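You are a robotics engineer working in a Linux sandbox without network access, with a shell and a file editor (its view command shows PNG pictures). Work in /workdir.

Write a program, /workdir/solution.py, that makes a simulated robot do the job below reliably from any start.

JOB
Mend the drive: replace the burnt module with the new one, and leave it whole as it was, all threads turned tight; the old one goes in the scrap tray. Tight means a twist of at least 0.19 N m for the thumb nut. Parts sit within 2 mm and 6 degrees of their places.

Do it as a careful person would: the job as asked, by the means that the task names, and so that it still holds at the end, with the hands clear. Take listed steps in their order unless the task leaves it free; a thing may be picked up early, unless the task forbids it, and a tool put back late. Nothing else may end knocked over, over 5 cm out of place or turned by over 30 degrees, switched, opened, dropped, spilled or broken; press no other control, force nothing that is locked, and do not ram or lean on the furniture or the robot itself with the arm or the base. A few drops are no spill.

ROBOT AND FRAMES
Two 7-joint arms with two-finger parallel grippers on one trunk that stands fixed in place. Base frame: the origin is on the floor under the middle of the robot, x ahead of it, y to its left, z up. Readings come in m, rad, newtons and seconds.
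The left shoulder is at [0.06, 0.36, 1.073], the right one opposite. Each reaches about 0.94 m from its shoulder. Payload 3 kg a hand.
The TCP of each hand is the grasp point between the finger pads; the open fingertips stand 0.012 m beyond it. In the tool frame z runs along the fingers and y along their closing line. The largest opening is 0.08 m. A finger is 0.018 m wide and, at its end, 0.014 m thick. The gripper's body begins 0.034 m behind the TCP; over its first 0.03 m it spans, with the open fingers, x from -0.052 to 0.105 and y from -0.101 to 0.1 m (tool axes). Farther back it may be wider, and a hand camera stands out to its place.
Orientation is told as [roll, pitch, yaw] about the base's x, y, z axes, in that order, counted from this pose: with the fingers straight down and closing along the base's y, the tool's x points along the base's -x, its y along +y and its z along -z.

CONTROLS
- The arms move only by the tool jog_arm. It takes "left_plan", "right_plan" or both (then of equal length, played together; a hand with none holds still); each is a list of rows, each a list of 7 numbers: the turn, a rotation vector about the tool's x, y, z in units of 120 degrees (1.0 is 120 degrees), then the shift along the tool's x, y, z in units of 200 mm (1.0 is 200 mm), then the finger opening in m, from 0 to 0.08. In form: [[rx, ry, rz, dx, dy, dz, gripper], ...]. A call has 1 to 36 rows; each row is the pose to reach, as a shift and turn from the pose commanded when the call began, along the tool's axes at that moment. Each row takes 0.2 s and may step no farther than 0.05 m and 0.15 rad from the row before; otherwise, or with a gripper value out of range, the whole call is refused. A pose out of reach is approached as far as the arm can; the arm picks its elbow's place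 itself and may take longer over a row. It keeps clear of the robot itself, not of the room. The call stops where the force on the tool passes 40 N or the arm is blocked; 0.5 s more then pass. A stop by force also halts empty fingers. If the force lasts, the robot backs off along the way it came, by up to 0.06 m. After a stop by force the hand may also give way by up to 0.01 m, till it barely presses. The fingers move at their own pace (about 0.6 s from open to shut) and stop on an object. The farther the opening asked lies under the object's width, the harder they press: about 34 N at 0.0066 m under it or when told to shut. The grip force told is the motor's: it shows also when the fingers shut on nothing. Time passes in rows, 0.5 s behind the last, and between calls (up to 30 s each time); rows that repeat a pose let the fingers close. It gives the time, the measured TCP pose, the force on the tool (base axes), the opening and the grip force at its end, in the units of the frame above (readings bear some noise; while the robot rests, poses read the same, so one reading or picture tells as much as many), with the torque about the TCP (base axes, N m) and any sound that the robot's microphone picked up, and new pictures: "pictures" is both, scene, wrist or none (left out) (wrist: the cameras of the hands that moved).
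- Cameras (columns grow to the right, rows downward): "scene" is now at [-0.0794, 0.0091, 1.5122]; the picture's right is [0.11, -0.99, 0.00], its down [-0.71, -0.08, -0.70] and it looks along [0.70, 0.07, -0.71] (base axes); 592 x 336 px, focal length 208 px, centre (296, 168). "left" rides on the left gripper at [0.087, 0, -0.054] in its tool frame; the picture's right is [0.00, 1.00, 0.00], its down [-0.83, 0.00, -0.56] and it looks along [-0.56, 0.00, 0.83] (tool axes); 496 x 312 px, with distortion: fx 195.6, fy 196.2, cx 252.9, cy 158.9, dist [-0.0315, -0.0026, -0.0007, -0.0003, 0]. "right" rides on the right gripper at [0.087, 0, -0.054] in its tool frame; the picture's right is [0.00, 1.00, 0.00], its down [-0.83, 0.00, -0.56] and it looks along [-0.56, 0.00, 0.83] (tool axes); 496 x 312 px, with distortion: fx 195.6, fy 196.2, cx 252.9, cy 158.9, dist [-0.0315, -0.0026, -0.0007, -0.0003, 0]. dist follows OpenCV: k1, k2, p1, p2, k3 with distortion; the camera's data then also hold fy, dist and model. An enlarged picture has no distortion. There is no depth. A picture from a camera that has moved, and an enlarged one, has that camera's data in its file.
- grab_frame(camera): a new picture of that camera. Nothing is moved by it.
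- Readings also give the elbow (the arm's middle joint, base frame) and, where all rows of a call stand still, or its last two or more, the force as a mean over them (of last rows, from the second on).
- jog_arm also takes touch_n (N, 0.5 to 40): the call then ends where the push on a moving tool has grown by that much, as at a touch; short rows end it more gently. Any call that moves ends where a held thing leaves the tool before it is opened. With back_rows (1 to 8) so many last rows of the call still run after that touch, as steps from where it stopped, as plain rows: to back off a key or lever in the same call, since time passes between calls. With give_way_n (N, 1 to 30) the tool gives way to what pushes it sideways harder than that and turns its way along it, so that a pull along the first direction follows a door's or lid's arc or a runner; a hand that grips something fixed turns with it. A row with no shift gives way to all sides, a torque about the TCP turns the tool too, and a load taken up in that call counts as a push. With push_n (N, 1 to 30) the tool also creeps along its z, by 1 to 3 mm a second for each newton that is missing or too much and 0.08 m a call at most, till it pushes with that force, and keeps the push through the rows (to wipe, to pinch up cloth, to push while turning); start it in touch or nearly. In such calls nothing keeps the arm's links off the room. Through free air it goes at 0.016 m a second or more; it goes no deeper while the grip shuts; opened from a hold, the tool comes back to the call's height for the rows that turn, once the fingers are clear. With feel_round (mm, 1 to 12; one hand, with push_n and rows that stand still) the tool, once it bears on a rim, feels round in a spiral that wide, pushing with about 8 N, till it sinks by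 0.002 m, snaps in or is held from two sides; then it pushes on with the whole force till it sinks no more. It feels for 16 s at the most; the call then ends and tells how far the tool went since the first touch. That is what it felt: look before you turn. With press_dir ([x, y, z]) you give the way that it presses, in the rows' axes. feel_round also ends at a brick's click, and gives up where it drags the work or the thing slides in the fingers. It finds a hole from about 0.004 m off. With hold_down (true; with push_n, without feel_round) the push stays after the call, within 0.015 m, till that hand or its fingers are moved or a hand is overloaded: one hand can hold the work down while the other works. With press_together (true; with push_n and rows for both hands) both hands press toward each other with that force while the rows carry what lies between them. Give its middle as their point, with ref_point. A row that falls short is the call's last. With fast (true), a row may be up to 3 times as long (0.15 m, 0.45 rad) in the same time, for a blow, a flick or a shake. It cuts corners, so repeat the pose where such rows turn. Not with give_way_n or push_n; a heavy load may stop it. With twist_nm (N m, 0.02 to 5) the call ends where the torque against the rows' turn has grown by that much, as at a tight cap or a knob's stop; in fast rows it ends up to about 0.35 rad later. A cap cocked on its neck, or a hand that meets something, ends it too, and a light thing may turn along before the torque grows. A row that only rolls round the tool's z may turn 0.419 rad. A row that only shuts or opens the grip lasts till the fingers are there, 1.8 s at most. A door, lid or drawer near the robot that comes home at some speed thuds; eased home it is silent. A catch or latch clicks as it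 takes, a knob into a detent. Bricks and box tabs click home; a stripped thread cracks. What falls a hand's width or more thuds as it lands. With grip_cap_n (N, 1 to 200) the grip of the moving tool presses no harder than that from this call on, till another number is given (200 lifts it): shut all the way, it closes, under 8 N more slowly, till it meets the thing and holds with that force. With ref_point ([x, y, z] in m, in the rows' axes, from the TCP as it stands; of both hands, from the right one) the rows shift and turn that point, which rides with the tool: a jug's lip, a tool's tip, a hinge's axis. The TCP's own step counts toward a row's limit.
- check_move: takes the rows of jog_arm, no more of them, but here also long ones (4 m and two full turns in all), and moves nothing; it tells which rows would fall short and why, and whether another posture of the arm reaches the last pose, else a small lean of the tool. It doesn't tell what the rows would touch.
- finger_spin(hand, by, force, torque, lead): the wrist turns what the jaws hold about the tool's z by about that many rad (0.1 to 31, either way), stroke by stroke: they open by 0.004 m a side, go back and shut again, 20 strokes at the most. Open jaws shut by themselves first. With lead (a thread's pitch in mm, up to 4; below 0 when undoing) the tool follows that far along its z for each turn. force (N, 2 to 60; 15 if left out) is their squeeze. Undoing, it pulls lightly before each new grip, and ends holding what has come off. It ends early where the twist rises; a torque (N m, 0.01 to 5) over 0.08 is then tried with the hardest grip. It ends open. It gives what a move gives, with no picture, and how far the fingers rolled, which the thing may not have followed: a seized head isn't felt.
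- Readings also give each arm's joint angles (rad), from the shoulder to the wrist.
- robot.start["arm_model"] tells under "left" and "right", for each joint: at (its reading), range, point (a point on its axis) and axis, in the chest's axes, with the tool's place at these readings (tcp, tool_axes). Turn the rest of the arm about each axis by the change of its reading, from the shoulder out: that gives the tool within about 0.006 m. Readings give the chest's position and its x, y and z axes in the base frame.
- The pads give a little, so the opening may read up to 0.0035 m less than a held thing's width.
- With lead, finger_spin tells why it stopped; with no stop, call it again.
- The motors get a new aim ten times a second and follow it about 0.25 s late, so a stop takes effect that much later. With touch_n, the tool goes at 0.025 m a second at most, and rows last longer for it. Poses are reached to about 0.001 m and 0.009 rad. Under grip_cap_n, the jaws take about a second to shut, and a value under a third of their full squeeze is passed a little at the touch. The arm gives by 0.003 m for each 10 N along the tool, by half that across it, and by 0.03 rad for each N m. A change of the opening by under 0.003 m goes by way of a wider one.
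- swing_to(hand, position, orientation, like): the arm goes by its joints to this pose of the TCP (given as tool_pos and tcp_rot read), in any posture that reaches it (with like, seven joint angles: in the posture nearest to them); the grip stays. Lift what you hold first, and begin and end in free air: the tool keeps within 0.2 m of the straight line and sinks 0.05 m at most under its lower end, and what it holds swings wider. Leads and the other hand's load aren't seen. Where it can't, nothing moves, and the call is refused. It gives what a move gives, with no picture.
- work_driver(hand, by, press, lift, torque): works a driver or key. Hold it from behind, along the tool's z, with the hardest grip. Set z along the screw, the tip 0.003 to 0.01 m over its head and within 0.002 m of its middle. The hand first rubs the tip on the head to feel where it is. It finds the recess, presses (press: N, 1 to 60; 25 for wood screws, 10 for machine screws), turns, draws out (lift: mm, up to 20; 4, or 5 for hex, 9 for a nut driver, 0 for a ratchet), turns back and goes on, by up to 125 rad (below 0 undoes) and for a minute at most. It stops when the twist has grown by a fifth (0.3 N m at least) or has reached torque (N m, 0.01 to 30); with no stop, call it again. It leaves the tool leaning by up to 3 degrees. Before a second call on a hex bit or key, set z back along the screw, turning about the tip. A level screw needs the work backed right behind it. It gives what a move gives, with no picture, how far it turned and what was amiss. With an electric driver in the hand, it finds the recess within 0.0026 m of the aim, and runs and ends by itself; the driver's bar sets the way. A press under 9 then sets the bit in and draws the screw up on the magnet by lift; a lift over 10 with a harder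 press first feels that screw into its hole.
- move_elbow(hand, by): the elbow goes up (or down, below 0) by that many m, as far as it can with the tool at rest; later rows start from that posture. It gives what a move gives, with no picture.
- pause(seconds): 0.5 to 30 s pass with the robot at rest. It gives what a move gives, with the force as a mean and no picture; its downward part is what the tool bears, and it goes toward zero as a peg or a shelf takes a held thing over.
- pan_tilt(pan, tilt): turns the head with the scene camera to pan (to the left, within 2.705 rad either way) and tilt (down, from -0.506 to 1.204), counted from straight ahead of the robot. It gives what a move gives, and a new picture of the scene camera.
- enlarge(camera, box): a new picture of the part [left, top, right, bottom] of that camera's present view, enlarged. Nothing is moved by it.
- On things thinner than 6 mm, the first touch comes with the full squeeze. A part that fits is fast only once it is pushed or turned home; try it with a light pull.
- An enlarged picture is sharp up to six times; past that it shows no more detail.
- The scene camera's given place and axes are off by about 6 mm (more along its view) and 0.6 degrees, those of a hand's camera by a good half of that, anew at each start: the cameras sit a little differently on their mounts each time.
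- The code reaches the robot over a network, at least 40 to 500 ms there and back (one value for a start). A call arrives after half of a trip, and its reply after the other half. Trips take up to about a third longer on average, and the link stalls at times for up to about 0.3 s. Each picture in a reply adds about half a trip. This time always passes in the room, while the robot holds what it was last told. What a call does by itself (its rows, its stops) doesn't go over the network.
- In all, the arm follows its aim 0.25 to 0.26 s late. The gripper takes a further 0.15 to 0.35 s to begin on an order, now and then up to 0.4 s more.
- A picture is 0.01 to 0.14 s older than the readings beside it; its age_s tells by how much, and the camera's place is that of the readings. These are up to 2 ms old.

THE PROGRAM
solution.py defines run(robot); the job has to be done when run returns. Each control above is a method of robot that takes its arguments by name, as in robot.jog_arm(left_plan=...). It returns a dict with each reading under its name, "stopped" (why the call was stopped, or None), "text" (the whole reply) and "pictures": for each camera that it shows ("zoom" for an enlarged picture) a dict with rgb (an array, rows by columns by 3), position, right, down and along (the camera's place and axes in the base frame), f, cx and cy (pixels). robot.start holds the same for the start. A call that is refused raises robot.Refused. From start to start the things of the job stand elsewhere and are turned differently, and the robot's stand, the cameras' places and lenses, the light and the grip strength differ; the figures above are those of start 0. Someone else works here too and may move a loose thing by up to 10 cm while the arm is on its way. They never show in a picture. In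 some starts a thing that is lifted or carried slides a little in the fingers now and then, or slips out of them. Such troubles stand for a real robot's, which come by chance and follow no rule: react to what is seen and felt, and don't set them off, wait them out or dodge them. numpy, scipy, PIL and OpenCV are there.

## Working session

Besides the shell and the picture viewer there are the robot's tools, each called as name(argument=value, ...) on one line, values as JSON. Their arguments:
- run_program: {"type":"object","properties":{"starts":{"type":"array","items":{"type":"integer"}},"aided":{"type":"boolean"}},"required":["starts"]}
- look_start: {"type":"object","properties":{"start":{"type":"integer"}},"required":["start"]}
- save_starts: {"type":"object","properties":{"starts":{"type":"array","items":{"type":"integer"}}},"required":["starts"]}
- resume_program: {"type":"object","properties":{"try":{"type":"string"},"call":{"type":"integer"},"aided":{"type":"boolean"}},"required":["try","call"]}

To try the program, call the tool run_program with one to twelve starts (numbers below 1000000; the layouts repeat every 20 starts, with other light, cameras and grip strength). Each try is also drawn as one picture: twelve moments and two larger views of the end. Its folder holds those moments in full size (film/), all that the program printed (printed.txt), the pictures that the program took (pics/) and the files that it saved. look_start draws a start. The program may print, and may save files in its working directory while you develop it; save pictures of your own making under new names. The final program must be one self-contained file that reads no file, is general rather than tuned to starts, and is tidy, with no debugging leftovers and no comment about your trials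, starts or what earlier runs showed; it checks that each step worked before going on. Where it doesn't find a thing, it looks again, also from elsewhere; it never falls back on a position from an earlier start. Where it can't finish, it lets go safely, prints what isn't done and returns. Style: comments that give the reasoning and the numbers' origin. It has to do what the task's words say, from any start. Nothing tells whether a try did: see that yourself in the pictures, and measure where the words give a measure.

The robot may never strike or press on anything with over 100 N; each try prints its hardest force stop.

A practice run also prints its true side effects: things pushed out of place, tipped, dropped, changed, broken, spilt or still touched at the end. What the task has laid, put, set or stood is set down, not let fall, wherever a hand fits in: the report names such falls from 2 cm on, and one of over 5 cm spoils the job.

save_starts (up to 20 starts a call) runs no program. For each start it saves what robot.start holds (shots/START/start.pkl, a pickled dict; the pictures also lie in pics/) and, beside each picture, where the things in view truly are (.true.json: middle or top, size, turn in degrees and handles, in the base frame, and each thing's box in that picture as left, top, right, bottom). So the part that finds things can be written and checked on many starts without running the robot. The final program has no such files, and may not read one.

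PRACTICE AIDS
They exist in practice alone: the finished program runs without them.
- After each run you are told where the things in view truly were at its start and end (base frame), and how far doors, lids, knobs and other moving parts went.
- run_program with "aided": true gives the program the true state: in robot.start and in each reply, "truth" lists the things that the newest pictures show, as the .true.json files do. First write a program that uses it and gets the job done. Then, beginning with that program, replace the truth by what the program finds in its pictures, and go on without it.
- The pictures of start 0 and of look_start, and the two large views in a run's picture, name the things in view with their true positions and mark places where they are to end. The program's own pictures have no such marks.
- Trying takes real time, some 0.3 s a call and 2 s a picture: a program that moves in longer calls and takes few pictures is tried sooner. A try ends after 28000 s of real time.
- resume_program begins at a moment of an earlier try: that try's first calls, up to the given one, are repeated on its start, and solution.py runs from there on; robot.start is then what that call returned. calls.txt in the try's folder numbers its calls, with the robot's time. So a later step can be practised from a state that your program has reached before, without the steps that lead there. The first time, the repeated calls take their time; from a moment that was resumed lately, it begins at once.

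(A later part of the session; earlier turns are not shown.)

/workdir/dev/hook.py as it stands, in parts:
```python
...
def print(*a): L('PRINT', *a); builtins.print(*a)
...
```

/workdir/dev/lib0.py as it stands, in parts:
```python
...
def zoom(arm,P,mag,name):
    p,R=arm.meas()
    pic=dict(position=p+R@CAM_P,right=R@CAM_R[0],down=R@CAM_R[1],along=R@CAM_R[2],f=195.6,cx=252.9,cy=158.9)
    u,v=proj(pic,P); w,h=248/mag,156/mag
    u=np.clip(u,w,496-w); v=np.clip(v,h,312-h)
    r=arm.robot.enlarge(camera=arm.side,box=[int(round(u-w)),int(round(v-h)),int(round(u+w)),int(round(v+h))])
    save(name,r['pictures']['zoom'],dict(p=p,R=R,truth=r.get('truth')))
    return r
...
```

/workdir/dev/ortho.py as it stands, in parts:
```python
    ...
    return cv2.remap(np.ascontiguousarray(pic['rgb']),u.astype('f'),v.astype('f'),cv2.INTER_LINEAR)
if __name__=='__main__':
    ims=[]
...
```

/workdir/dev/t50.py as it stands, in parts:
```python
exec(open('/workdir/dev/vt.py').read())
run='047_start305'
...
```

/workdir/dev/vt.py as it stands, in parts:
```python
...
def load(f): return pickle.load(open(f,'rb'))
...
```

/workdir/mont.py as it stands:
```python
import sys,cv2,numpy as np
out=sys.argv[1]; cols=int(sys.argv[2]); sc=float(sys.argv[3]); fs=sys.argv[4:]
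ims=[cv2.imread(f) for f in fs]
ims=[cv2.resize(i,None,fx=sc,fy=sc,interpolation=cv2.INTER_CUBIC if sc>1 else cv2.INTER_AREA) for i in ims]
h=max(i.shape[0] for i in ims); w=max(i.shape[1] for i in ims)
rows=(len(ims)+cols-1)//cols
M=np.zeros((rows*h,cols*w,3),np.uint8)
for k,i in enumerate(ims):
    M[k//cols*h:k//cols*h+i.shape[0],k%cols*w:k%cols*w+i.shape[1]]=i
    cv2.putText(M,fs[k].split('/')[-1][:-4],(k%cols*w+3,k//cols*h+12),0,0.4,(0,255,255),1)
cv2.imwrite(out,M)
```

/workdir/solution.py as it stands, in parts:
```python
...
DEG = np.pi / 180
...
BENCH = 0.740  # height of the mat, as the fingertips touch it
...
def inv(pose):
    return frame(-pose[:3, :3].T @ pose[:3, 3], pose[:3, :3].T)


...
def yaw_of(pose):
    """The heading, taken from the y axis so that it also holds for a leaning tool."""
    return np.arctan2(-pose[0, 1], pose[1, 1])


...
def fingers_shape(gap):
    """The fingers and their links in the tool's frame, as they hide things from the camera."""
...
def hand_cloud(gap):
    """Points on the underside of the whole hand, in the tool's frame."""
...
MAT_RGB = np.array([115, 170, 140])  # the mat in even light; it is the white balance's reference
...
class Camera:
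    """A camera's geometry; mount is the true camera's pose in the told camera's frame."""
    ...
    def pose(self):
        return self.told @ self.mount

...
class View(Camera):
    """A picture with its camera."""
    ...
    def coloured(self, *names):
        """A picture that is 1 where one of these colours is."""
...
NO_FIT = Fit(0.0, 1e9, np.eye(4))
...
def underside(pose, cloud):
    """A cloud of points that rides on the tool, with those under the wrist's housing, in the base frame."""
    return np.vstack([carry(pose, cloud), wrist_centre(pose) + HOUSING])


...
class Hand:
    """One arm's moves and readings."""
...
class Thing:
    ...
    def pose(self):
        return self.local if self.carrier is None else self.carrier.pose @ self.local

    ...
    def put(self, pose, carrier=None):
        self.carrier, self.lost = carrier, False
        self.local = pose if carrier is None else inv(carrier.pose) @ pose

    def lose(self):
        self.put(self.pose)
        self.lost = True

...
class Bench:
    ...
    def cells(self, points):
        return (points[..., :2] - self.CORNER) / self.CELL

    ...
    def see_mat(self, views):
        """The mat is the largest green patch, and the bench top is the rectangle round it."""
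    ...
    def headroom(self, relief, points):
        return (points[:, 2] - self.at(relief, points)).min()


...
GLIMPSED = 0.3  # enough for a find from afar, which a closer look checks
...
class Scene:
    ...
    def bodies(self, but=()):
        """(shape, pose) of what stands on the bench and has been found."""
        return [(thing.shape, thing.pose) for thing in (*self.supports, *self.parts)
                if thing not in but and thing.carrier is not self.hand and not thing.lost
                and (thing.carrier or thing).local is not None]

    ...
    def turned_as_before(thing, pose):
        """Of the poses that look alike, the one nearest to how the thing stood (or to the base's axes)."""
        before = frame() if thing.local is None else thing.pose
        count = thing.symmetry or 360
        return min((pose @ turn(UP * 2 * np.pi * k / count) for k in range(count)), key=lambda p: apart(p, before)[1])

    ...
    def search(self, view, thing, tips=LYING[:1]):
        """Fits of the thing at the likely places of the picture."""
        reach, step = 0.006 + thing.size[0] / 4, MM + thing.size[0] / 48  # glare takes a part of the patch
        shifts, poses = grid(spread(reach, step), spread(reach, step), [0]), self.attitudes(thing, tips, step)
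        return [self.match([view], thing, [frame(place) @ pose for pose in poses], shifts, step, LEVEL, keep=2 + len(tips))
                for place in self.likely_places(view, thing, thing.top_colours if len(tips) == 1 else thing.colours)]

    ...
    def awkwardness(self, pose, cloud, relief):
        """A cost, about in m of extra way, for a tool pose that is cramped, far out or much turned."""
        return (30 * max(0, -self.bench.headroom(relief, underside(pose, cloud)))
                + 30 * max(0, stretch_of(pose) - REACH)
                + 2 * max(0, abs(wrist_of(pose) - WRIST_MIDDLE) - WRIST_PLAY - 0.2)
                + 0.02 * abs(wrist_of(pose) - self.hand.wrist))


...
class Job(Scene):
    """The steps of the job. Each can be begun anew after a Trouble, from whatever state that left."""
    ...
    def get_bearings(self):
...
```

View /workdir/v/end052.png

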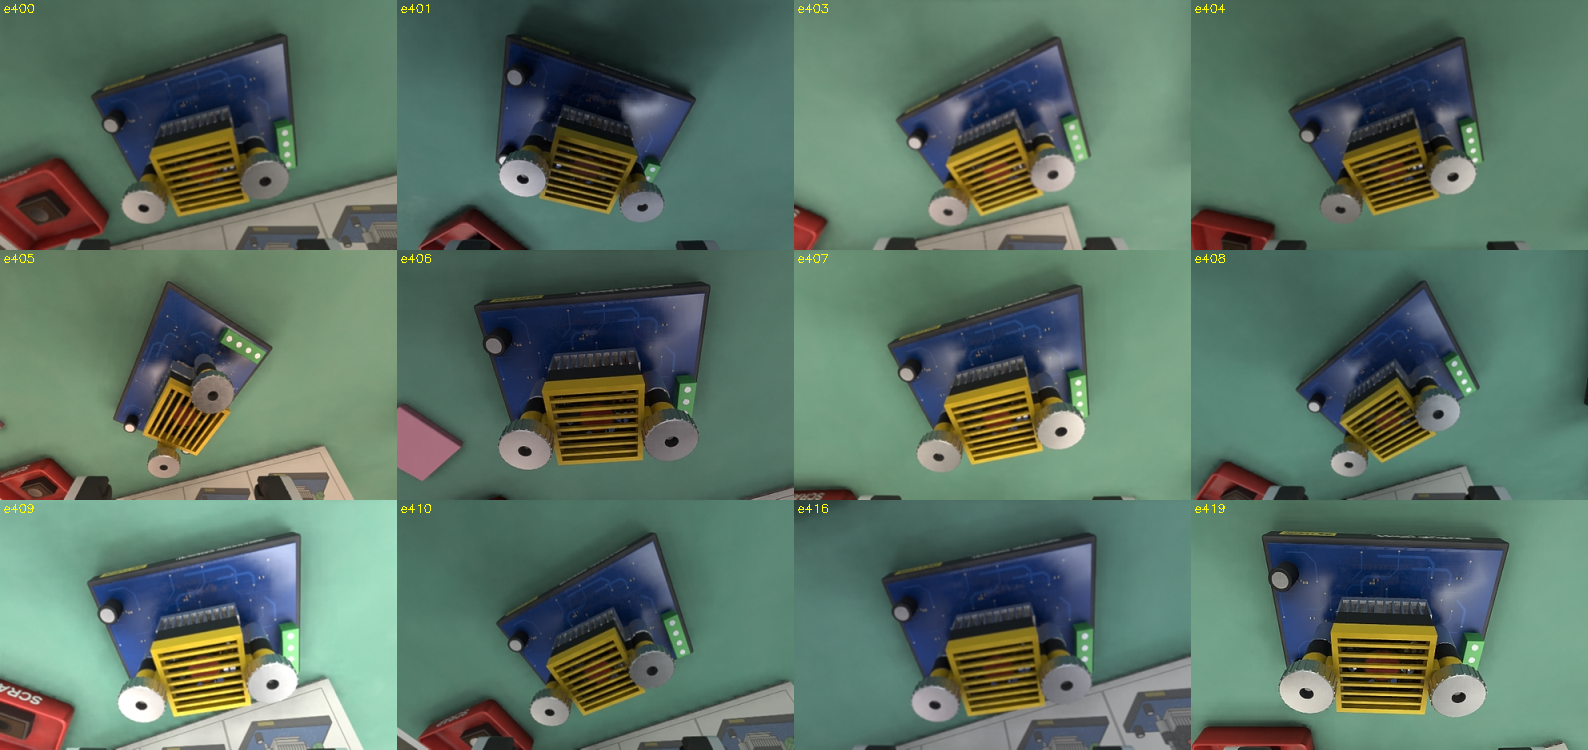

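```bash
cd /workdir; cat lg.sh; sed -n 1,5p runs/052_start404/calls.txt | cut -c1-300; awk 'NR>=185 && NR<=262' runs/052_start404/calls.txt | cut -c1-170
```

```text
#!/bin/bash
# lg.sh RUN FROM TO : compact log between two call numbers
awk -v a=${2:-0} -v b=${3:-99999} '{n=substr($2,2)+0; if(n>=a && n<=b) print}' runs/$1/log.txt | grep -v -e "> travel" -e "> spot" -e "> inspect" -e "> nut_h" -e "> release" -e "< spot True" | sed -E 's/ +/ /g; s/ cpu [0-9.]+//; s/STOP stopped in row ([0-9]+) \(left hand\): the force on the tool chan/TOUCH\1/; s/\[ /[/g; s/ \]/]/g; s/^ //' | cut -c1-190
1 3.1 s jog_arm
2 5.5 s jog_arm
3 5.8 s grab_frame
4 6.3 s grab_frame
5 8.8 s jog_arm
185 447.4 s enlarge
186 448.1 s enlarge
187 449.7 s jog_arm
188 450.7 s jog_arm
189 451.7 s jog_arm
190 452.7 s jog_arm
191 453.7 s jog_arm
192 454.6 s jog_arm
193 456.4 s jog_arm
194 457.6 s jog_arm
195 459.4 s jog_arm
196 461.0 s jog_arm
197 463.0 s jog_arm
198 463.3 s enlarge
199 468.1 s jog_arm
200 468.3 s enlarge
201 470.6 s jog_arm
202 471.8 s jog_arm
203 473.7 s jog_arm
204 474.7 s jog_arm
205 476.6 s jog_arm
206 478.2 s jog_arm
207 478.5 s enlarge
208 482.2 s jog_arm
209 482.5 s enlarge
210 483.3 s enlarge
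211 485.4 s jog_arm
212 486.4 s jog_arm
213 487.3 s jog_arm
214 489.1 s jog_arm
215 492.7 s jog_arm
216 494.6 s jog_arm
217 495.9 s jog_arm
218 497.5 s jog_arm
219 498.9 s jog_arm
220 499.2 s enlarge
221 504.2 s jog_arm
222 504.5 s enlarge
223 506.6 s jog_arm
224 507.6 s jog_arm
225 508.6 s jog_arm
226 509.6 s jog_arm
227 511.4 s jog_arm
228 513.3 s jog_arm
229 514.9 s jog_arm
230 515.1 s enlarge
231 519.6 s jog_arm
232 519.9 s enlarge
233 520.6 s enlarge
234 522.4 s jog_arm
235 523.4 s jog_arm
236 524.4 s jog_arm
237 524.6 s enlarge
238 525.4 s enlarge
239 527.2 s jog_arm
240 528.1 s jog_arm
241 529.1 s jog_arm
242 530.1 s jog_arm
243 532.1 s jog_arm
244 534.5 s jog_arm
245 535.7 s jog_arm
246 537.1 s jog_arm
247 538.7 s jog_arm
248 540.4 s jog_arm
249 540.7 s enlarge
250 544.6 s jog_arm
251 544.9 s enlarge
252 547.1 s jog_arm
253 548.3 s jog_arm
254 549.3 s jog_arm
255 550.2 s jog_arm
256 551.8 s jog_arm
257 552.8 s jog_arm
258 553.8 s jog_arm
259 555.8 s jog_arm
260 557.4 s jog_arm
261 557.7 s enlarge
262 561.4 s jog_arm
```

```bash
cd /workdir; ls dev; cat src/a_geom.py; sed -n 255,282p src/g_job.py; grep -n "def module_shape" -A22 src/b_shapes.py
```

```text
dims.json
dims2.json
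e1.py
e10.py
e11.py
e12.py
e13.py
e14.py
e15.py
e16.py
e17.py
e18.py
e19.py
e2.py
e20.py
e3.py
e4.py
e5.py
e6.py
e7.py
e8.py
e9.py
hook.py
inject.py
inject2.py
lastyaw.py
lib0.py
mounts.pkl
ortho.py
t1.py
t10.py
t2.py
t20.py
t21.py
t22.py
t23.py
t24.py
t25.py
t3.py
t30.py
t31.py
t32.py
t33.py
t34.py
t35.py
t36.py
t37.py
t38.py
t39.py
t4.py
t40.py
t41.py
t42.py
t43.py
t44.py
t45.py
t46.py
t47.py
t48.py
t49.py
t5.py
t50.py
t6.py
t7.py
t8.py
t9.py
vt.py
x1.py
x2.py
x_a.py
x_elbow.py
x_end.py
x_feel.py
x_t8.py
x_tw.py
x_tw2.py
x_tw3.py
x_tw4.py
x_tw5.py
x_tw6.py
x_tw7.py
"""Mend the motor drive with the left arm.

Order of work: both thumb nuts off, guard, fan and heat sink lifted from the studs and set aside,
the burnt module into the scrap tray, the new one into the socket, the stack back on, both nuts tight.

Everything is found by fitting the things' edges to pictures of the hand's camera. That camera is first
calibrated on the drive, since it sits some mm off its told place and the holes leave only 0.5 mm.
"""
from collections import namedtuple
from functools import lru_cache

import cv2
import numpy as np
from scipy.spatial.transform import Rotation

MM = 0.001
DEG = np.pi / 180
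UP = np.array([0.0, 0.0, 1.0])
BENCH = 0.740  # height of the mat, as the fingertips touch it


# ---------------------------------------------------------------- frames (4 x 4 matrices)

def frame(position=(0, 0, 0), axes=None):
    pose = np.eye(4)
    pose[:3, 3] = position
    if axes is not None:
        pose[:3, :3] = axes
    return pose


def turn(rotvec):
    return frame(axes=Rotation.from_rotvec(rotvec).as_matrix())


def standing(position, yaw):
    return frame(position) @ turn(UP * yaw)


def raised(pose, by):
    return frame(UP * by) @ pose


def carry(pose, points):
    return np.asarray(points) @ pose[:3, :3].T + pose[:3, 3]


def inv(pose):
    return frame(-pose[:3, :3].T @ pose[:3, 3], pose[:3, :3].T)


def rotvec_of(pose):
    return Rotation.from_matrix(pose[:3, :3]).as_rotvec()


def yaw_of(pose):
    """The heading, taken from the y axis so that it also holds for a leaning tool."""
    return np.arctan2(-pose[0, 1], pose[1, 1])


def tilt_of(pose):
    return np.arccos(np.clip(pose[2, 2], -1, 1))


def wrap(angle, period=2 * np.pi):
    return (angle + period / 2) % period - period / 2


def length(vectors):
    return np.linalg.norm(vectors, axis=-1)


def apart(first, second):
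    """Distance and angle between two poses."""
    return length(first[:3, 3] - second[:3, 3]), length(rotvec_of(inv(first) @ second))


def grid(xs, ys, zs):
    return np.stack(np.meshgrid(xs, ys, zs, indexing="ij"), -1).reshape(-1, 3)


def spread(reach, step):
    """Even steps from -reach to reach, with zero among them."""
    count = int(round(reach / step))
    return np.arange(-count, count + 1) * step


        """A place for the load on free mat nearby, with room for the hand and away from the edge."""
        thing, bench, over = self.held, self.bench, self.over(frame())
        relief, cloud = bench.relief(self.bodies(), 6 * MM), hand_cloud(min(WIDE, thing.width + 0.02))
        room = bench.distance(bench.mat & (relief < BENCH + MM))
        radius = max(thing.size[0] / 2, 0.034)  # the open fingers need that much round a small part
        left, _, settled = thing.rest(inv(thing.local))
        poses, is_plain = [over], tilt_of(over) > 155 * DEG and left < 1
        if abs(settled[2, 2]) < 0.5:  # it will lie on its side, and the grip that rights it leans out over its top
            poses.append(tool(UP * 0.02, np.arctan2(-settled[1, 2], -settled[0, 2]), 30 * DEG))
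        wanted = radius + (0.015 if is_plain else 0.1)  # and a hand that leans, now or to right it, much more
        cost = (length(bench.places - self.hand.pose[:3, 3] * (1, 1, 0) - UP * BENCH)
                + 6 * np.maximum(0, wanted - room) + 2 * np.maximum(0, 0.1 - bench.distance(bench.top))
                + 30 * np.maximum(0, length(bench.places[..., :2] - SHOULDER) - REACH + 0.02))
        cost = np.where(room > radius, cost + 0.5 * bench.shunned, np.inf)[::5, ::5]
        nearest = [k for k in np.argsort(cost, axis=None)[:120] if np.isfinite(cost.flat[k])]
        if not nearest:
            raise Trouble(f"there is no room to set the {thing.name} down")
        yaw = yaw_of(self.hand.pose) - yaw_of(over)
        options = [(cost.flat[k], standing(bench.places[::5, ::5].reshape(-1, 3)[k], yaw + swing))
                   for k in nearest for swing in np.arange(8) * np.pi / 4]
        return min(options, key=lambda option: option[0] + sum(self.awkwardness(option[1] @ pose, cloud, relief)
                                                               for pose in poses))[1]

    def park(self):
        place = self.parking_place()
        try:
            self.travel(raised(self.over(place), SPARE + 0.004))
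            self.inspect_load()
125:def module_shape():
126-    shape = Shape()
127-    shape.block(0, 0, 0, 12.4, 39.5, 31.7, 0.8)  # 40 x 32, less its rounded edges
128-    shape.block(0, 0, 12.4, 14, 34, 26)
129-    return shape
130-
131-
132-def layer_shape(height, dx=50, dy=50):
133-    """A square layer of the stack with its two lugs."""
134-    shape = Shape()
135-    shape.block(0, 0, 0, height, dx, dy)
136-    for side in (-1, 1):
137-        shape.post(STUD_X * side, 0, 0, height, 16)
138-        shape.solid(27 * side, 0, 0, height, 8, 12)
139-        for z in (0, height):
140-            shape.ring(STUD_X * side, 0, z, 6.7)
141-    return shape
142-
143-
144-def sink_shape():
145-    shape = layer_shape(24, dx=51)
146-    shape.step = 4
147-    for fin in range(-4, 5):
```

```bash
cd /workdir; awk 'NR>=140 && NR<=186' runs/052_start404/calls.txt | tr '\n' ';' | cut -c1-1500; echo; ls runs/052_start404/pics/*.png | sed 's/.*\///' | tr '\n' ' '; cat dev/hook.py; cat dev/inject2.py
```

```text
140 350.0 s jog_arm;141 351.8 s jog_arm;142 352.1 s enlarge;143 356.5 s jog_arm;144 356.8 s enlarge;145 357.5 s enlarge;146 359.0 s jog_arm;147 361.8 s jog_arm;148 363.1 s jog_arm;149 364.7 s jog_arm;150 366.5 s jog_arm;151 366.8 s enlarge;152 372.9 s jog_arm;153 373.2 s enlarge;154 375.4 s jog_arm;155 376.4 s jog_arm;156 378.0 s jog_arm;157 379.0 s jog_arm;158 379.9 s jog_arm;159 380.9 s jog_arm;160 382.3 s jog_arm;161 383.9 s jog_arm;162 385.3 s jog_arm;163 386.9 s jog_arm;164 388.0 s move_elbow;165 391.4 s jog_arm;166 391.6 s grab_frame;167 397.6 s enlarge;168 402.7 s move_elbow;169 407.7 s jog_arm;170 408.0 s enlarge;171 412.7 s jog_arm;172 413.0 s enlarge;173 417.8 s jog_arm;174 418.0 s enlarge;175 431.9 s jog_arm;176 433.3 s jog_arm;177 434.5 s jog_arm;178 436.1 s jog_arm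;179 438.0 s jog_arm;180 439.6 s jog_arm;181 439.8 s enlarge;182 444.8 s jog_arm;183 445.1 s enlarge;184 447.1 s jog_arm;185 447.4 s enlarge;186 448.1 s enlarge;

000_left.png 000_right.png 000_scene.png 004_left.png 005_left.png 007_left.png 010_zoom.png 012_zoom.png 015_zoom.png 018_zoom.png 058_zoom.png 060_zoom.png 068_zoom.png 101_zoom.png 103_zoom.png 109_zoom.png 119_zoom.png 121_zoom.png 127_zoom.png 135_zoom.png 138_zoom.png 143_zoom.png 152_zoom.png 154_zoom.png 160_zoom.png 173_zoom.png 175_zoom.png 176_zoom.png 182_zoom.png 185_zoom.png 199_left.png 200_zoom.png 204_zoom.png 206_zoom.png 208_zoom.png 216_zoom.png 218_zoom.png 220_zoom.png 221_zoom.png 234_zoom.png 236_zoom.png 243_zoom.png 246_zoom.png 247_zoom.png 257_zoom.png 259_zoom.png 268_zoom.png 270_zoom.png 271_zoom.png 275_zoom.png 276_zoom.png 288_zoom.png 290_zoom.png 300_zoom.png 302_zoom.png 303_zoom.png 314_zoom.png 316_zoom.png 324_zoom.png 326_zoom.png 327_zoom.png 332_zoom.png 333_zoom.png 339_zoom.png 345_zoom.png 349_zoom.png 354_zoom.png 360_zoom.png 365_zoom.png 370_zoom.png 375_zoom.png 377_zoom.png 388_zoom.png 390_zoom.png 391_zoom.png 397_zoom.png 403_zoom.png 407_zoom.png 412_zoom.png 417_zoom.png 421_zoom.png 425_zoom.png 430_zoom.png 453_zoom.png 483_zoom.png 485_zoom.png 

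# ================================================================ DEV HOOK
import builtins, time as _time, pickle as _pickle, traceback as _tb
_log = open('log.txt', 'w'); _S = dict(t=0.0, n=0, truth={}, depth=0, pic=0); _cases = open('cases.pkl', 'wb')
def L(*a): builtins.print('%6.1f #%d' % (_S['t'], _S['n']), '  ' * _S['depth'] + ' '.join(str(x) for x in a), file=_log, flush=True)
def print(*a): L('PRINT', *a); builtins.print(*a)
def _p(pose): return '(%.1f %.1f %.1f y%.1f t%.1f)' % (*(pose[:3, 3] * 1e3), yaw_of(pose) / DEG, tilt_of(pose) / DEG)
_NAMES = {'drive': 'motor drive', 'heat sink': 'drive heat sink', 'fan': 'drive fan', 'first nut': 'thumb nut', 'second nut': 'thumb nut'}
def _truth(thing, pose):
    T = _S['truth'].get(_NAMES.get(thing.name, thing.name))
    mid = carry(pose, UP * (0.047 if thing.name == 'drive' else thing.size[2] / 2))
    return mid, (min(T, key=lambda t: length(mid - t['centre'])) if T else None)
def _err(thing, pose):
    mid, t = _truth(thing, pose)
    if not t: return ''
    return 'ERR %s y%.1f tilt %s' % (np.round((mid - t['centre']) * 1e3, 1), wrap(yaw_of(pose) - t['yaw'] * DEG, 2 * np.pi / (thing.symmetry or 8)) / DEG, t['tilt'])
class _Robot:
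    def __init__(s, robot): s._r = robot; s.start = robot.start; s.Refused = robot.Refused
    def __getattr__(s, name):
        def call(**kw):
            r = getattr(s._r, name)(**kw); _S['n'] += 1; _S['t'] = r.get('time_s', _S['t']); _S['last'] = r
            if r.get('truth') and r.get('pictures'):
                T = r['truth']; T = T['things'] if isinstance(T, dict) else T; _S['truth'] = {}
                for t in T:
                    if 'centre' in t: _S['truth'].setdefault(t['name'], []).append(t)
            if name == 'move_elbow': L('ELBOW', r['left_joint angles'])
            if name == 'jog_arm' and 'left_plan' in kw:
                q = kw['left_plan']; snd = [l for l in r['text'].split('\n') if 'sound' in l or 'hear' in l]
                L('jog n%d' % len(q), 'rz%.2f' % (q[-1][2] * 120 * DEG), 'd', np.round(np.array(q[-1][3:6]) * 200, 1), 'g%.1f' % (q[-1][6] * 1e3), {k: np.round(v, 4).tolist() for k, v in kw.items() if k != 'left_plan'} or '',
                  '->', np.round(np.array(r['left_tool_pos']) * 1e3, 1), 'j7 %.2f' % r['left_joint angles'][6], 'gap %.1f' % (r['left_finger_gap'] * 1e3), 'F', r['left_ft_force'], 'Tz', r['left_torque'][2], ('STOP ' + r['stopped'][:70]) if r['stopped'] else '', snd or '')
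            return r
        return call
def _draw(views, bodies, name):
    ims = []
    for view in views:
        k = 1.5 if len(views) == 1 else 1
        im = cv2.resize(np.uint8(np.clip(view.rgb * 255, 0, 255))[:, :, ::-1], None, fx=k, fy=k, interpolation=cv2.INTER_CUBIC)
        P, T, _ = view.edges(bodies)
        if len(P) > 2:
            o, f = view.nearest_edges(P, view.normals(P, T), 0.3 * MM)
            for (u, v), w in zip((view.project(P) + 0.5) * k - 0.5, f):
                cv2.circle(im, (int(u * 16), int(v * 16)), 12, (0, 255, 0) if w > 0.4 else (255, 0, 255), -1, cv2.LINE_AA, 4)
        ims.append(cv2.resize(im, ims[0].shape[1::-1]) if ims else im)
    cv2.imwrite(name + '.jpg', np.hstack(ims), [cv2.IMWRITE_JPEG_QUALITY, 88])
def _wrap(cls, name):
    f = getattr(cls, name)
    def g(self, *a, **k):
        L('>', name, *[x.name for x in a if isinstance(x, Thing)]); _S['depth'] += 1; t = _time.process_time()
        try: r = f(self, *a, **k)
        except Trouble as e:
            if not getattr(e, 'told', 0): L('!! TROUBLE', e)
            e.told = 1; raise
        finally: _S['depth'] -= 1
        if name in ('spot', 'nut_height', 'straddle', 'confirm'): L('<', name, r, *[_p(x.pose) + ' ' + _err(x, x.pose) for x in a if isinstance(x, Thing)])
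        if name == 'loose_grip':
            P = a[0].pose @ r[0]; L('< loose', _p(P), 'lean %.0f' % (np.arcsin(-P[2, 0]) / DEG), 'w %.1f' % (r[1] * 1e3), 'rest %.2f' % a[0].rest(r[0])[0], 'cpu %.1f' % (_time.process_time() - t))
        if name == 'inspect_load':
            d = min((inv(g) @ inv(self.held.local) for g in self.held.grips), key=lambda d: length(rotvec_of(d)))
            L('< held', r, self.held.name, 'tool off grip', np.round(d[:3, 3] * 1e3, 1), np.round(rotvec_of(d) / DEG, 1), _err(self.held, self.held.pose))
        if name in ('screw_on', 'start_nut'): L('< turns', round(self.turns[a[0]], 3))
        if name == 'calibrate': L('< mount', np.round(self.mount[:3, 3] * 1e3, 1), np.round(rotvec_of(self.mount) / DEG, 2), _p(self.drive.pose), _err(self.drive, self.drive.pose))
        if name in ('get_bearings', 'set_aside', 'unscrew', 'scrap', 'fit', 'screw_on'):
            _pickle.dump(_state(self), open('state_%d.pkl' % _S['n'], 'wb'))
        return r
    setattr(cls, name, g)
def _things(job): return [job.drive, job.tray, job.plate, *job.parts]
def _poses(job):
    things = _things(job); who = lambda c: None if c is None else 'hand' if c is job.hand else things.index(c)
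    return [(who(t.carrier), t.local, t.lost) for t in things]
def _state(job):
    return dict(mount=job.mount, balance=job.balance, offsets=job.offsets, grasped=job.grasped, opening=job.hand.opening, lens={k: v for k, v in job.lens.items()},
                things=_poses(job), mat=job.bench.mat, top=job.bench.top, strangers=job.bench.strangers, dragged=job.dragged, turns=list(job.turns.values()))
def _restore(robot, path):
    s = _pickle.load(open(path, 'rb')); robot.start = dict(robot.start); robot.start['pictures'] = {'left': s['lens']}
    job = Job(robot); job.hand.read(robot.start)
    job.mount, job.balance, job.offsets, job.grasped, job.hand.opening = (s[k] for k in ('mount', 'balance', 'offsets', 'grasped', 'opening'))
    mean = np.mean(job.offsets, 0); job.offset = frame(mean[:3, 3], Rotation.from_matrix(mean[:3, :3]).as_matrix())
    job.bench.mat, job.bench.top, job.bench.strangers = s['mat'], s['top'], s['strangers']; job.dragged = s.get('dragged', np.zeros(3)); job.turns = dict(zip(job.nuts, s.get('turns', (0, 0))))
    for t, (c, local, lost) in zip(_things(job), s['things']):
        t.carrier, t.local, t.lost = None if c is None else job.hand if c == 'hand' else _things(job)[c], local, lost
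    return job
for _n in ('survey calibrate get_bearings spot nut_height inspect_load seek confirm pick take loose_grip lift release set_down park scrap fit line_up check_seated '
           'slide_drive straddle unscrew start_nut screw_on tighten wring recover set_aside finish withdraw travel').split(): _wrap(Job, _n)
_vinit = View.__init__
def _vi(self, picture, *a, **k):
    _vinit(self, picture, *a, **k); self.meta = {k: v for k, v in picture.items() if k != 'rgb'}; self.call = _S['n']
View.__init__ = _vi
_match = Scene.match
def _m(self, views, thing, *a, **k):
    t = _time.process_time(); fit = _match(self, views, thing, *a, **k); _S['pic'] += 1
    name = 'm%03d_%d_%s' % (_S['pic'], _S['n'], thing.name.replace(' ', '_'))
    L('match', name, '%.2f n%d e%.1f' % (fit.share, min(fit.count, 9999), max(evidence(fit), -9)), _p(fit.pose), _err(thing, fit.pose), 'cpu %.1f' % (_time.process_time() - t))
    if fit.share > 0.25 or len(views) > 1: _draw(views, placed([(m.shape, frame() if m is thing else m.local) for m in self.group(thing)], fit.pose), name)
    _pickle.dump(dict(name=name, views=[(v.call, v.meta, v.mount, len(v.hand), v.hand[0][1] if v.hand else None, v.hand[0][0].solids if v.hand else None) for v in views], balance=self.balance,
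                      hand=self.hand.pose, things=_poses(self), thing=_things(self).index(thing), a=[np.float32(x) if np.ndim(x) else x for x in a], k=k, fit=tuple(fit), truth=_truth(thing, fit.pose)[1]), _cases); _cases.flush()
    return fit
Scene.match = _m
_run = run
def run(robot):
    try: _run(_Robot(robot))
    except Exception: L(_tb.format_exc()); builtins.print('CRASH', _tb.format_exc()[-600:])


# ---- practice only: shove parts out beyond the upright hand's reach before they are taken again
_done = set(); _rng = np.random.default_rng(5)
_pick = Job.pick
def _pick2(self, thing, *a):
    global _rng
    if not _done: _rng = np.random.default_rng(int(abs(self.lens['position'][1]) * 1e4) + 1); _done.add(0)
    if thing.carrier is None and thing.name not in _done and thing is not self.burnt and (a and a[0] is not None or thing.name == 'first nut'):
        _done.add(thing.name); b = self.bench
        relief = b.relief(self.bodies(but=[thing]), 6 * MM); room = b.distance(b.mat & (relief < BENCH + MM))
        good = []
        for ang in np.arange(-0.9, 0.4, 0.03):
            u = np.array([np.cos(ang), np.sin(ang), 0]); pts = np.array([np.array([*SHOULDER, BENCH]) + u * d for d in (0.70, 0.76, 0.8, 0.85, 0.88)])
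            r = b.at(room, pts); good.append((min(r[0] + 0.03, r[1:].min()), ang, u, pts[1]))
        r, ang, u, p = max(good, key=lambda g: g[0]); L('INJECT room', round(r, 3))
        if r > 0.05:
            _pick(self, thing); yaw = ang + _rng.uniform(-1.7, 0.9)
            place = standing(p, yaw - yaw_of(self.over(frame())))
            self.travel(raised(self.over(place), SPARE + 0.004)); self.inspect_load(); self.set_down(place)
            pts = np.vstack(thing.shape.hulls(thing.pose)); back = ((pts - thing.middle) @ u).min()
            start = tool(thing.middle * (1, 1, 0) + u * (back - 0.018) + UP * (BENCH + 0.022), ang, 28 * DEG) @ frame((0, 0, 0.005))
            self.travel(raised(start, 0.04), 0.0); self.go(start, step=0.01)
            d = _rng.uniform(0.055, 0.085); self.go(frame(u * (d + 0.008)) @ start, step=0.004); self.go(frame(u * (d - 0.01)) @ raised(start, 0.01), frame(u * (d - 0.03)) @ raised(start, 0.07), step=0.02)
            L('INJECT shove', thing.name, round(d, 3), _p(thing.pose))
    _pick(self, thing, *a)
Job.pick = _pick2
```

```bash
cd /workdir; p=runs/052_start404/pics; python mont.py v/m404.png 3 1 $p/185_zoom.png $p/199_left.png $p/200_zoom.png $p/204_zoom.png $p/208_zoom.png $p/216_zoom.png $p/218_zoom.png $p/220_zoom.png $p/234_zoom.png; python - <<'E'
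import json,numpy as np
for n in ['182_zoom','185_zoom','199_left','200_zoom','204_zoom','206_zoom','208_zoom','216_zoom','218_zoom','234_zoom']:
    d=json.load(open(f'/workdir/runs/052_start404/pics/{n}.json'))
    r=d.get('right'); print(n,np.round(d['position'],3), round(np.degrees(np.arctan2(-r[0],r[1])),1))
E
```

```text
182_zoom [ 0.49  -0.031  0.868] 13.0
185_zoom [0.422 0.158 0.865] -146.8
199_left [0.316 0.218 0.994] -73.1
200_zoom [0.317 0.218 0.994] -73.1
204_zoom [0.422 0.064 0.865] 151.4
206_zoom [0.343 0.192 0.865] -88.4
208_zoom [0.272 0.058 0.866] 32.4
216_zoom [0.442 0.169 0.808] -146.4
218_zoom [0.527 0.355 0.821] -38.6
234_zoom [0.595 0.302 0.934] -38.1
```

View /workdir/v/m404.png

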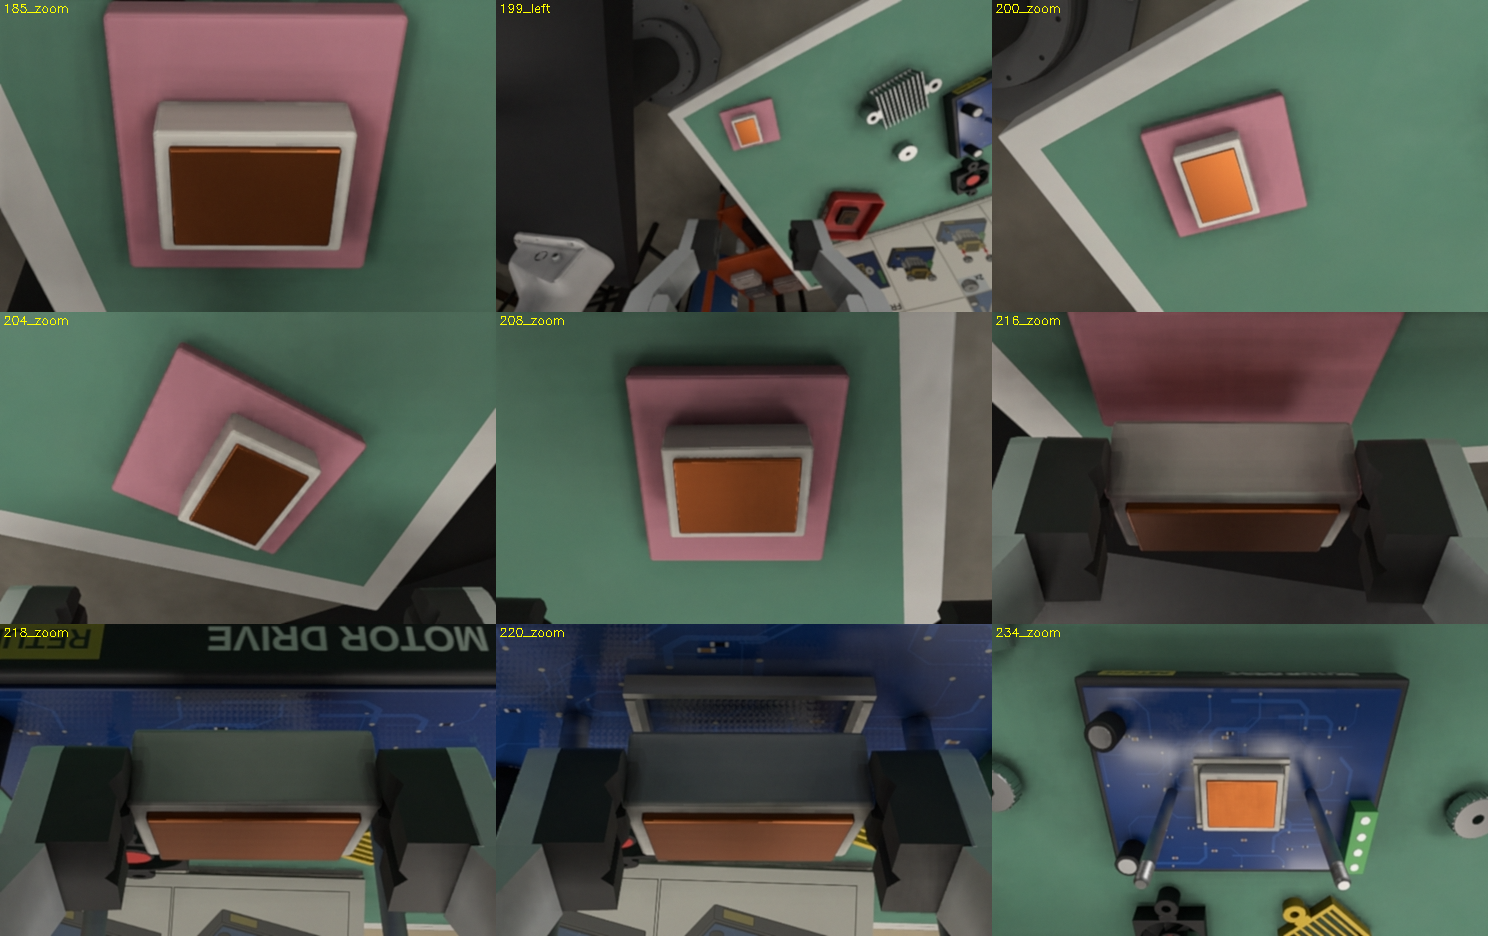

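```bash
cd /workdir; ls shots | tr '\n' ' '; python - <<'E'
import json,glob,os
for s in sorted(os.listdir('shots'),key=int):
    T={}
    for f in glob.glob(f'shots/{s}/pics/*.true.json'):
        d=json.load(open(f)); d=d['things'] if isinstance(d,dict) else d
        for t in d:
            if 'yaw' in t: T[t['name']]=t['yaw']
    if int(s)<20: print(s,{k:T.get(k) for k in ('motor drive','new module','spares plate','burnt module','drive heat sink','drive fan','finger guard')})
E
```

```text
0 1 10 11 12 13 14 15 16 17 18 19 2 3 4 5 6 7 8 9 0 {'motor drive': -140.0, 'new module': -38.0, 'spares plate': -128.0, 'burnt module': None, 'drive heat sink': -140.0, 'drive fan': -140.0, 'finger guard': -140.0}
1 {'motor drive': -163.0, 'new module': -38.0, 'spares plate': -128.0, 'burnt module': None, 'drive heat sink': -163.0, 'drive fan': -163.0, 'finger guard': -163.0}
2 {'motor drive': -119.0, 'new module': -27.0, 'spares plate': -117.0, 'burnt module': None, 'drive heat sink': -119.0, 'drive fan': -119.0, 'finger guard': -119.0}
3 {'motor drive': -129.0, 'new module': -60.0, 'spares plate': -150.0, 'burnt module': None, 'drive heat sink': -129.0, 'drive fan': -129.0, 'finger guard': -129.0}
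4 {'motor drive': -129.0, 'new module': -57.0, 'spares plate': -147.0, 'burnt module': None, 'drive heat sink': -129.0, 'drive fan': -129.0, 'finger guard': -129.0}
5 {'motor drive': -90.0, 'new module': -41.0, 'spares plate': -131.0, 'burnt module': None, 'drive heat sink': -90.0, 'drive fan': -90.0, 'finger guard': -90.0}
6 {'motor drive': -160.0, 'new module': -32.0, 'spares plate': -122.0, 'burnt module': None, 'drive heat sink': -160.0, 'drive fan': -160.0, 'finger guard': -160.0}
7 {'motor drive': -133.0, 'new module': -50.0, 'spares plate': None, 'burnt module': None, 'drive heat sink': -133.0, 'drive fan': -133.0, 'finger guard': -133.0}
8 {'motor drive': -123.0, 'new module': -44.0, 'spares plate': -134.0, 'burnt module': -123.0, 'drive heat sink': -123.0, 'drive fan': -123.0, 'finger guard': -123.0}
9 {'motor drive': -150.0, 'new module': -57.0, 'spares plate': -147.0, 'burnt module': None, 'drive heat sink': -150.0, 'drive fan': -150.0, 'finger guard': -150.0}
10 {'motor drive': -134.0, 'new module': -44.0, 'spares plate': -134.0, 'burnt module': None, 'drive heat sink': -134.0, 'drive fan': -134.0, 'finger guard': -134.0}
11 {'motor drive': -163.0, 'new module': -54.0, 'spares plate': -144.0, 'burnt module': None, 'drive heat sink': -163.0, 'drive fan': -163.0, 'finger guard': -163.0}
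12 {'motor drive': -120.0, 'new module': -47.0, 'spares plate': -137.0, 'burnt module': None, 'drive heat sink': -120.0, 'drive fan': -120.0, 'finger guard': -120.0}
13 {'motor drive': -87.0, 'new module': -36.0, 'spares plate': -126.0, 'burnt module': None, 'drive heat sink': -87.0, 'drive fan': -87.0, 'finger guard': -87.0}
14 {'motor drive': -125.0, 'new module': -54.0, 'spares plate': -144.0, 'burnt module': None, 'drive heat sink': -125.0, 'drive fan': -125.0, 'finger guard': -125.0}
15 {'motor drive': -146.0, 'new module': -39.0, 'spares plate': -129.0, 'burnt module': None, 'drive heat sink': -146.0, 'drive fan': -146.0, 'finger guard': -146.0}
16 {'motor drive': -145.0, 'new module': -56.0, 'spares plate': -146.0, 'burnt module': None, 'drive heat sink': -145.0, 'drive fan': -145.0, 'finger guard': -145.0}
17 {'motor drive': -80.0, 'new module': -42.0, 'spares plate': -132.0, 'burnt module': None, 'drive heat sink': -80.0, 'drive fan': -80.0, 'finger guard': -80.0}
18 {'motor drive': -172.0, 'new module': -48.0, 'spares plate': -138.0, 'burnt module': None, 'drive heat sink': -172.0, 'drive fan': -172.0, 'finger guard': -172.0}
19 {'motor drive': -161.0, 'new module': -41.0, 'spares plate': -131.0, 'burnt module': None, 'drive heat sink': -161.0, 'drive fan': -161.0, 'finger guard': -161.0}
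```

```bash
cd /workdir; cat > dev/t60.py <<'E'
import sys, json, glob, pickle, numpy as np, cv2
sys.path.insert(0, '/workdir')
import solution as S
from solution import *
def pic(f):
    d = json.load(open(f[:-4] + '.json')); d['rgb'] = cv2.imread(f)[:, :, ::-1].copy()
    for k in ('position', 'right', 'down', 'along'): d[k] = np.array(d[k])
    return d
def replay(run):
    s = int(run.split('start')[1]); start = pickle.load(open(f'/workdir/shots/{s % 20}/start.pkl', 'rb'))
    class R: pass
    r = R(); r.start = start
    job = Job(r); off = job.offset
    files = sorted(f for f in glob.glob(f'/workdir/runs/{run}/pics/*.png') if '/000_' not in f)
    lefts = []
    for f in files:
        if 'zoom' in f: break
        if 'left' in f: lefts.append(f)
    def view(f):
        p = pic(f); v = View(p, job.mount, job.balance)
        v.hand = [(fingers_shape(0.08), Camera(p, job.mount).told @ inv(off))]; return v
    v = view(lefts[0]); green = v.coloured('green') > 0
    if green.mean() > 0.05: job.balance = MAT_RGB / np.median(v.rgb[green] * 255, 0)
    views = []; out = []
    for f in lefts[1:]:
        views.append(view(f))
        if len(views) < 2 or not job.bench.see_mat(views): continue
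        for thing in (*job.supports, job.new):
            fit = max((fit for view in views for fit in job.search(view, thing)), key=evidence, default=NO_FIT)
            if fit.share >= GLIMPSED: thing.put(job.turned_as_before(thing, fit.pose))
            if thing is job.new: out.append((len(views), round(fit.share, 2), None if thing.local is None else (np.round(thing.pose[:2, 3], 3).tolist(), round(yaw_of(thing.pose) / DEG))))
    print(run, out, flush=True)
if __name__ == '__main__':
    for run in sys.argv[1:]: replay(run)
E
nproc; cat runs/052_start404/pics/005_left.json; ls runs | grep -E '^05[12]' | OMP_NUM_THREADS=1 xargs -P 4 -n 3 python dev/t60.py
python - <<'E'
import json,glob,numpy as np
for run in ('051_start324','052_start404'):
    for f in sorted(glob.glob(f'/workdir/runs/{run}/pics/*zoom.json')):
        d=json.load(open(f)); p=np.array(d['position']); r=d['right']
        if np.hypot(p[0]-0.35,p[1]-0.107)<0.13: print(run,f[-13:],np.round(p,3),round(np.degrees(np.arctan2(-r[0],r[1])),1))
E
```

```text
2
{"position": [0.5659, 0.4229, 1.1051], "right": [0.7016, 0.7126, 0.0024], "down": [0.5887, -0.5814, 0.5615], "along": [0.4015, -0.3926, -0.8274], "f": 195.6, "cx": 252.9, "cy": 158.9, "fy": 196.2, "dist": [-0.0315, -0.0026, -0.0007, -0.0003, 0], "model": "radial", "age_s": 0.041}051_start322 [(2, np.float64(0.66), ([0.411, 0.031], -27))]
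051_start311 [(2, np.float64(0.59), ([0.353, -0.076], -55))]
051_start314 [(2, np.float64(0.59), ([0.482, 0.011], -52))]
051_start318 [(2, np.float64(0.54), ([0.55, 0.029], -49))]
051_start324 [(2, np.float64(0.56), ([0.349, 0.103], -58))]
051_start319 [(2, np.float64(0.57), ([0.474, -0.113], -40))]
051_start315 [(2, np.float64(0.48), ([0.482, -0.132], -37))]
051_start312 [(2, np.float64(0.53), ([0.443, -0.058], -49))]
051_start325 [(2, np.float64(0.49), ([0.508, -0.025], -39))]
051_start320 [(2, np.float64(0.55), ([0.569, -0.012], -37))]
051_start317 [(2, np.float64(0.61), ([0.449, -0.032], -44))]
051_start313 [(2, np.float64(0.51), ([0.417, -0.019], -36))]
052_start400 [(2, np.float64(0.48), ([0.562, -0.01], -36))]
052_start407 [(2, np.float64(0.56), ([0.393, 0.02], -50))]
052_start404 [(2, np.float64(0.55), ([0.351, 0.11], -57))]
052_start410 [(2, np.float64(0.49), ([0.442, -0.034], -44))]
052_start401 [(2, np.float64(0.65), ([0.377, 0.077], -37))]
052_start405 [(2, np.float64(0.54), ([0.513, -0.021], -38))]
052_start416 [(2, np.float64(0.55), ([0.381, 0.083], -57))]
052_start408 [(2, np.float64(0.48), ([0.492, -0.155], -41))]
052_start403 [(2, np.float64(0.52), ([0.448, 0.006], -59))]
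052_start406 [(2, np.float64(0.56), ([0.526, -0.074], -34))]
052_start419 [(2, np.float64(0.58), ([0.473, -0.105], -41))]
052_start409 [(2, np.float64(0.5), ([0.44, -0.016], -56))]
051_start324 135_zoom.json [0.456 0.131 0.827] 51.2
051_start324 181_zoom.json [0.276 0.056 0.864] 32.5
051_start324 190_zoom.json [0.253 0.042 0.809] 33.5
051_start324 231_zoom.json [0.456 0.131 0.858] 51.6
051_start324 237_zoom.json [0.456 0.13  0.824] 51.4
051_start324 287_zoom.json [0.475 0.086 0.859] 50.3
052_start404 154_zoom.json [0.457 0.134 0.833] 51.3
052_start404 185_zoom.json [0.422 0.158 0.865] -146.8
052_start404 200_zoom.json [0.317 0.218 0.994] -73.1
052_start404 204_zoom.json [0.422 0.064 0.865] 151.4
052_start404 206_zoom.json [0.343 0.192 0.865] -88.4
052_start404 208_zoom.json [0.272 0.058 0.866] 32.4
052_start404 216_zoom.json [0.442 0.169 0.808] -146.4
```

```bash
cd /workdir; cmp solution.py runs/052_start404/solution.py && echo same; cat > dev/t61.py <<'E'
import sys, json, glob, pickle, numpy as np, cv2
sys.path.insert(0, '/workdir'); sys.path.insert(0, '/workdir/dev')
import solution as S
from solution import *
from t60 import pic
def replay(run, draw=True):
    s = int(run.split('start')[1]); start = pickle.load(open(f'/workdir/shots/{s % 20}/start.pkl', 'rb'))
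    class R: pass
    r = R(); r.start = start
    job = Job(r); off = job.offset
    files = sorted(f for f in glob.glob(f'/workdir/runs/{run}/pics/*.png') if '/000_' not in f and 'scene' not in f)
    def look(points=None):
        f = files.pop(0); assert ('zoom' in f) == (points is not None), f
        p = pic(f); v = View(p, job.mount, job.balance); job.hand.pose = Camera(p, job.mount).told @ inv(off)
        v.hand = [(fingers_shape(0.08), job.hand.pose)]; return v
    job.look = look; job.go = job.travel = lambda *a, **k: None; S.Hand.move = lambda *a, **k: None
    job.find_bench = lambda: (np.array([0.6, 0.1, BENCH]), 0.0)
    job.get_bearings()
    new = job.new; goal = job.drive.pose @ new.seat
    for part in (job.burnt, *job.layers, *job.nuts): part.lose()
    cloud, relief = hand_cloud(new.width + 0.01), job.bench.relief(job.bodies(but=[new]), 0)
    print(run, 'new', round(yaw_of(new.pose) / DEG), 'drive', round(yaw_of(job.drive.pose) / DEG),
          [[(round(yaw_of(p @ g) / DEG), round(float(job.awkwardness(p @ g, cloud, relief)), 2), round(float(job.bench.headroom(relief, underside(p @ g, cloud))) * 1e3)) for p in (new.pose, goal)] for g in new.grips], flush=True)
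    if draw:
        b = job.bench; im = np.dstack([b.top * 80, b.mat * 160, np.clip(b.strangers * 1500, 0, 255)]).astype(np.uint8)
        c = b.cells(new.middle); cv2.circle(im, (int(c[0]), int(c[1])), 8, (255, 255, 255), 1)
        cv2.imwrite(f'/workdir/v/s{s}.png', im[::-1])
    return job
if __name__ == '__main__':
    for run in sys.argv[1:]: replay(run)
E
OMP_NUM_THREADS=1 python dev/t61.py 052_start404 051_start324; python mont.py v/s.png 2 1 v/s404.png v/s324.png
```

```text
same
052_start404 new -57 drive -129 [[(33, 0.03, 4), (-39, 0.01, 4)], [(-147, 0.04, 4), (141, 0.61, 1)]]
051_start324 new -58 drive -129 [[(32, 0.03, 4), (-39, 0.01, 1)], [(-148, 0.04, 4), (141, 0.6, 4)]]
```

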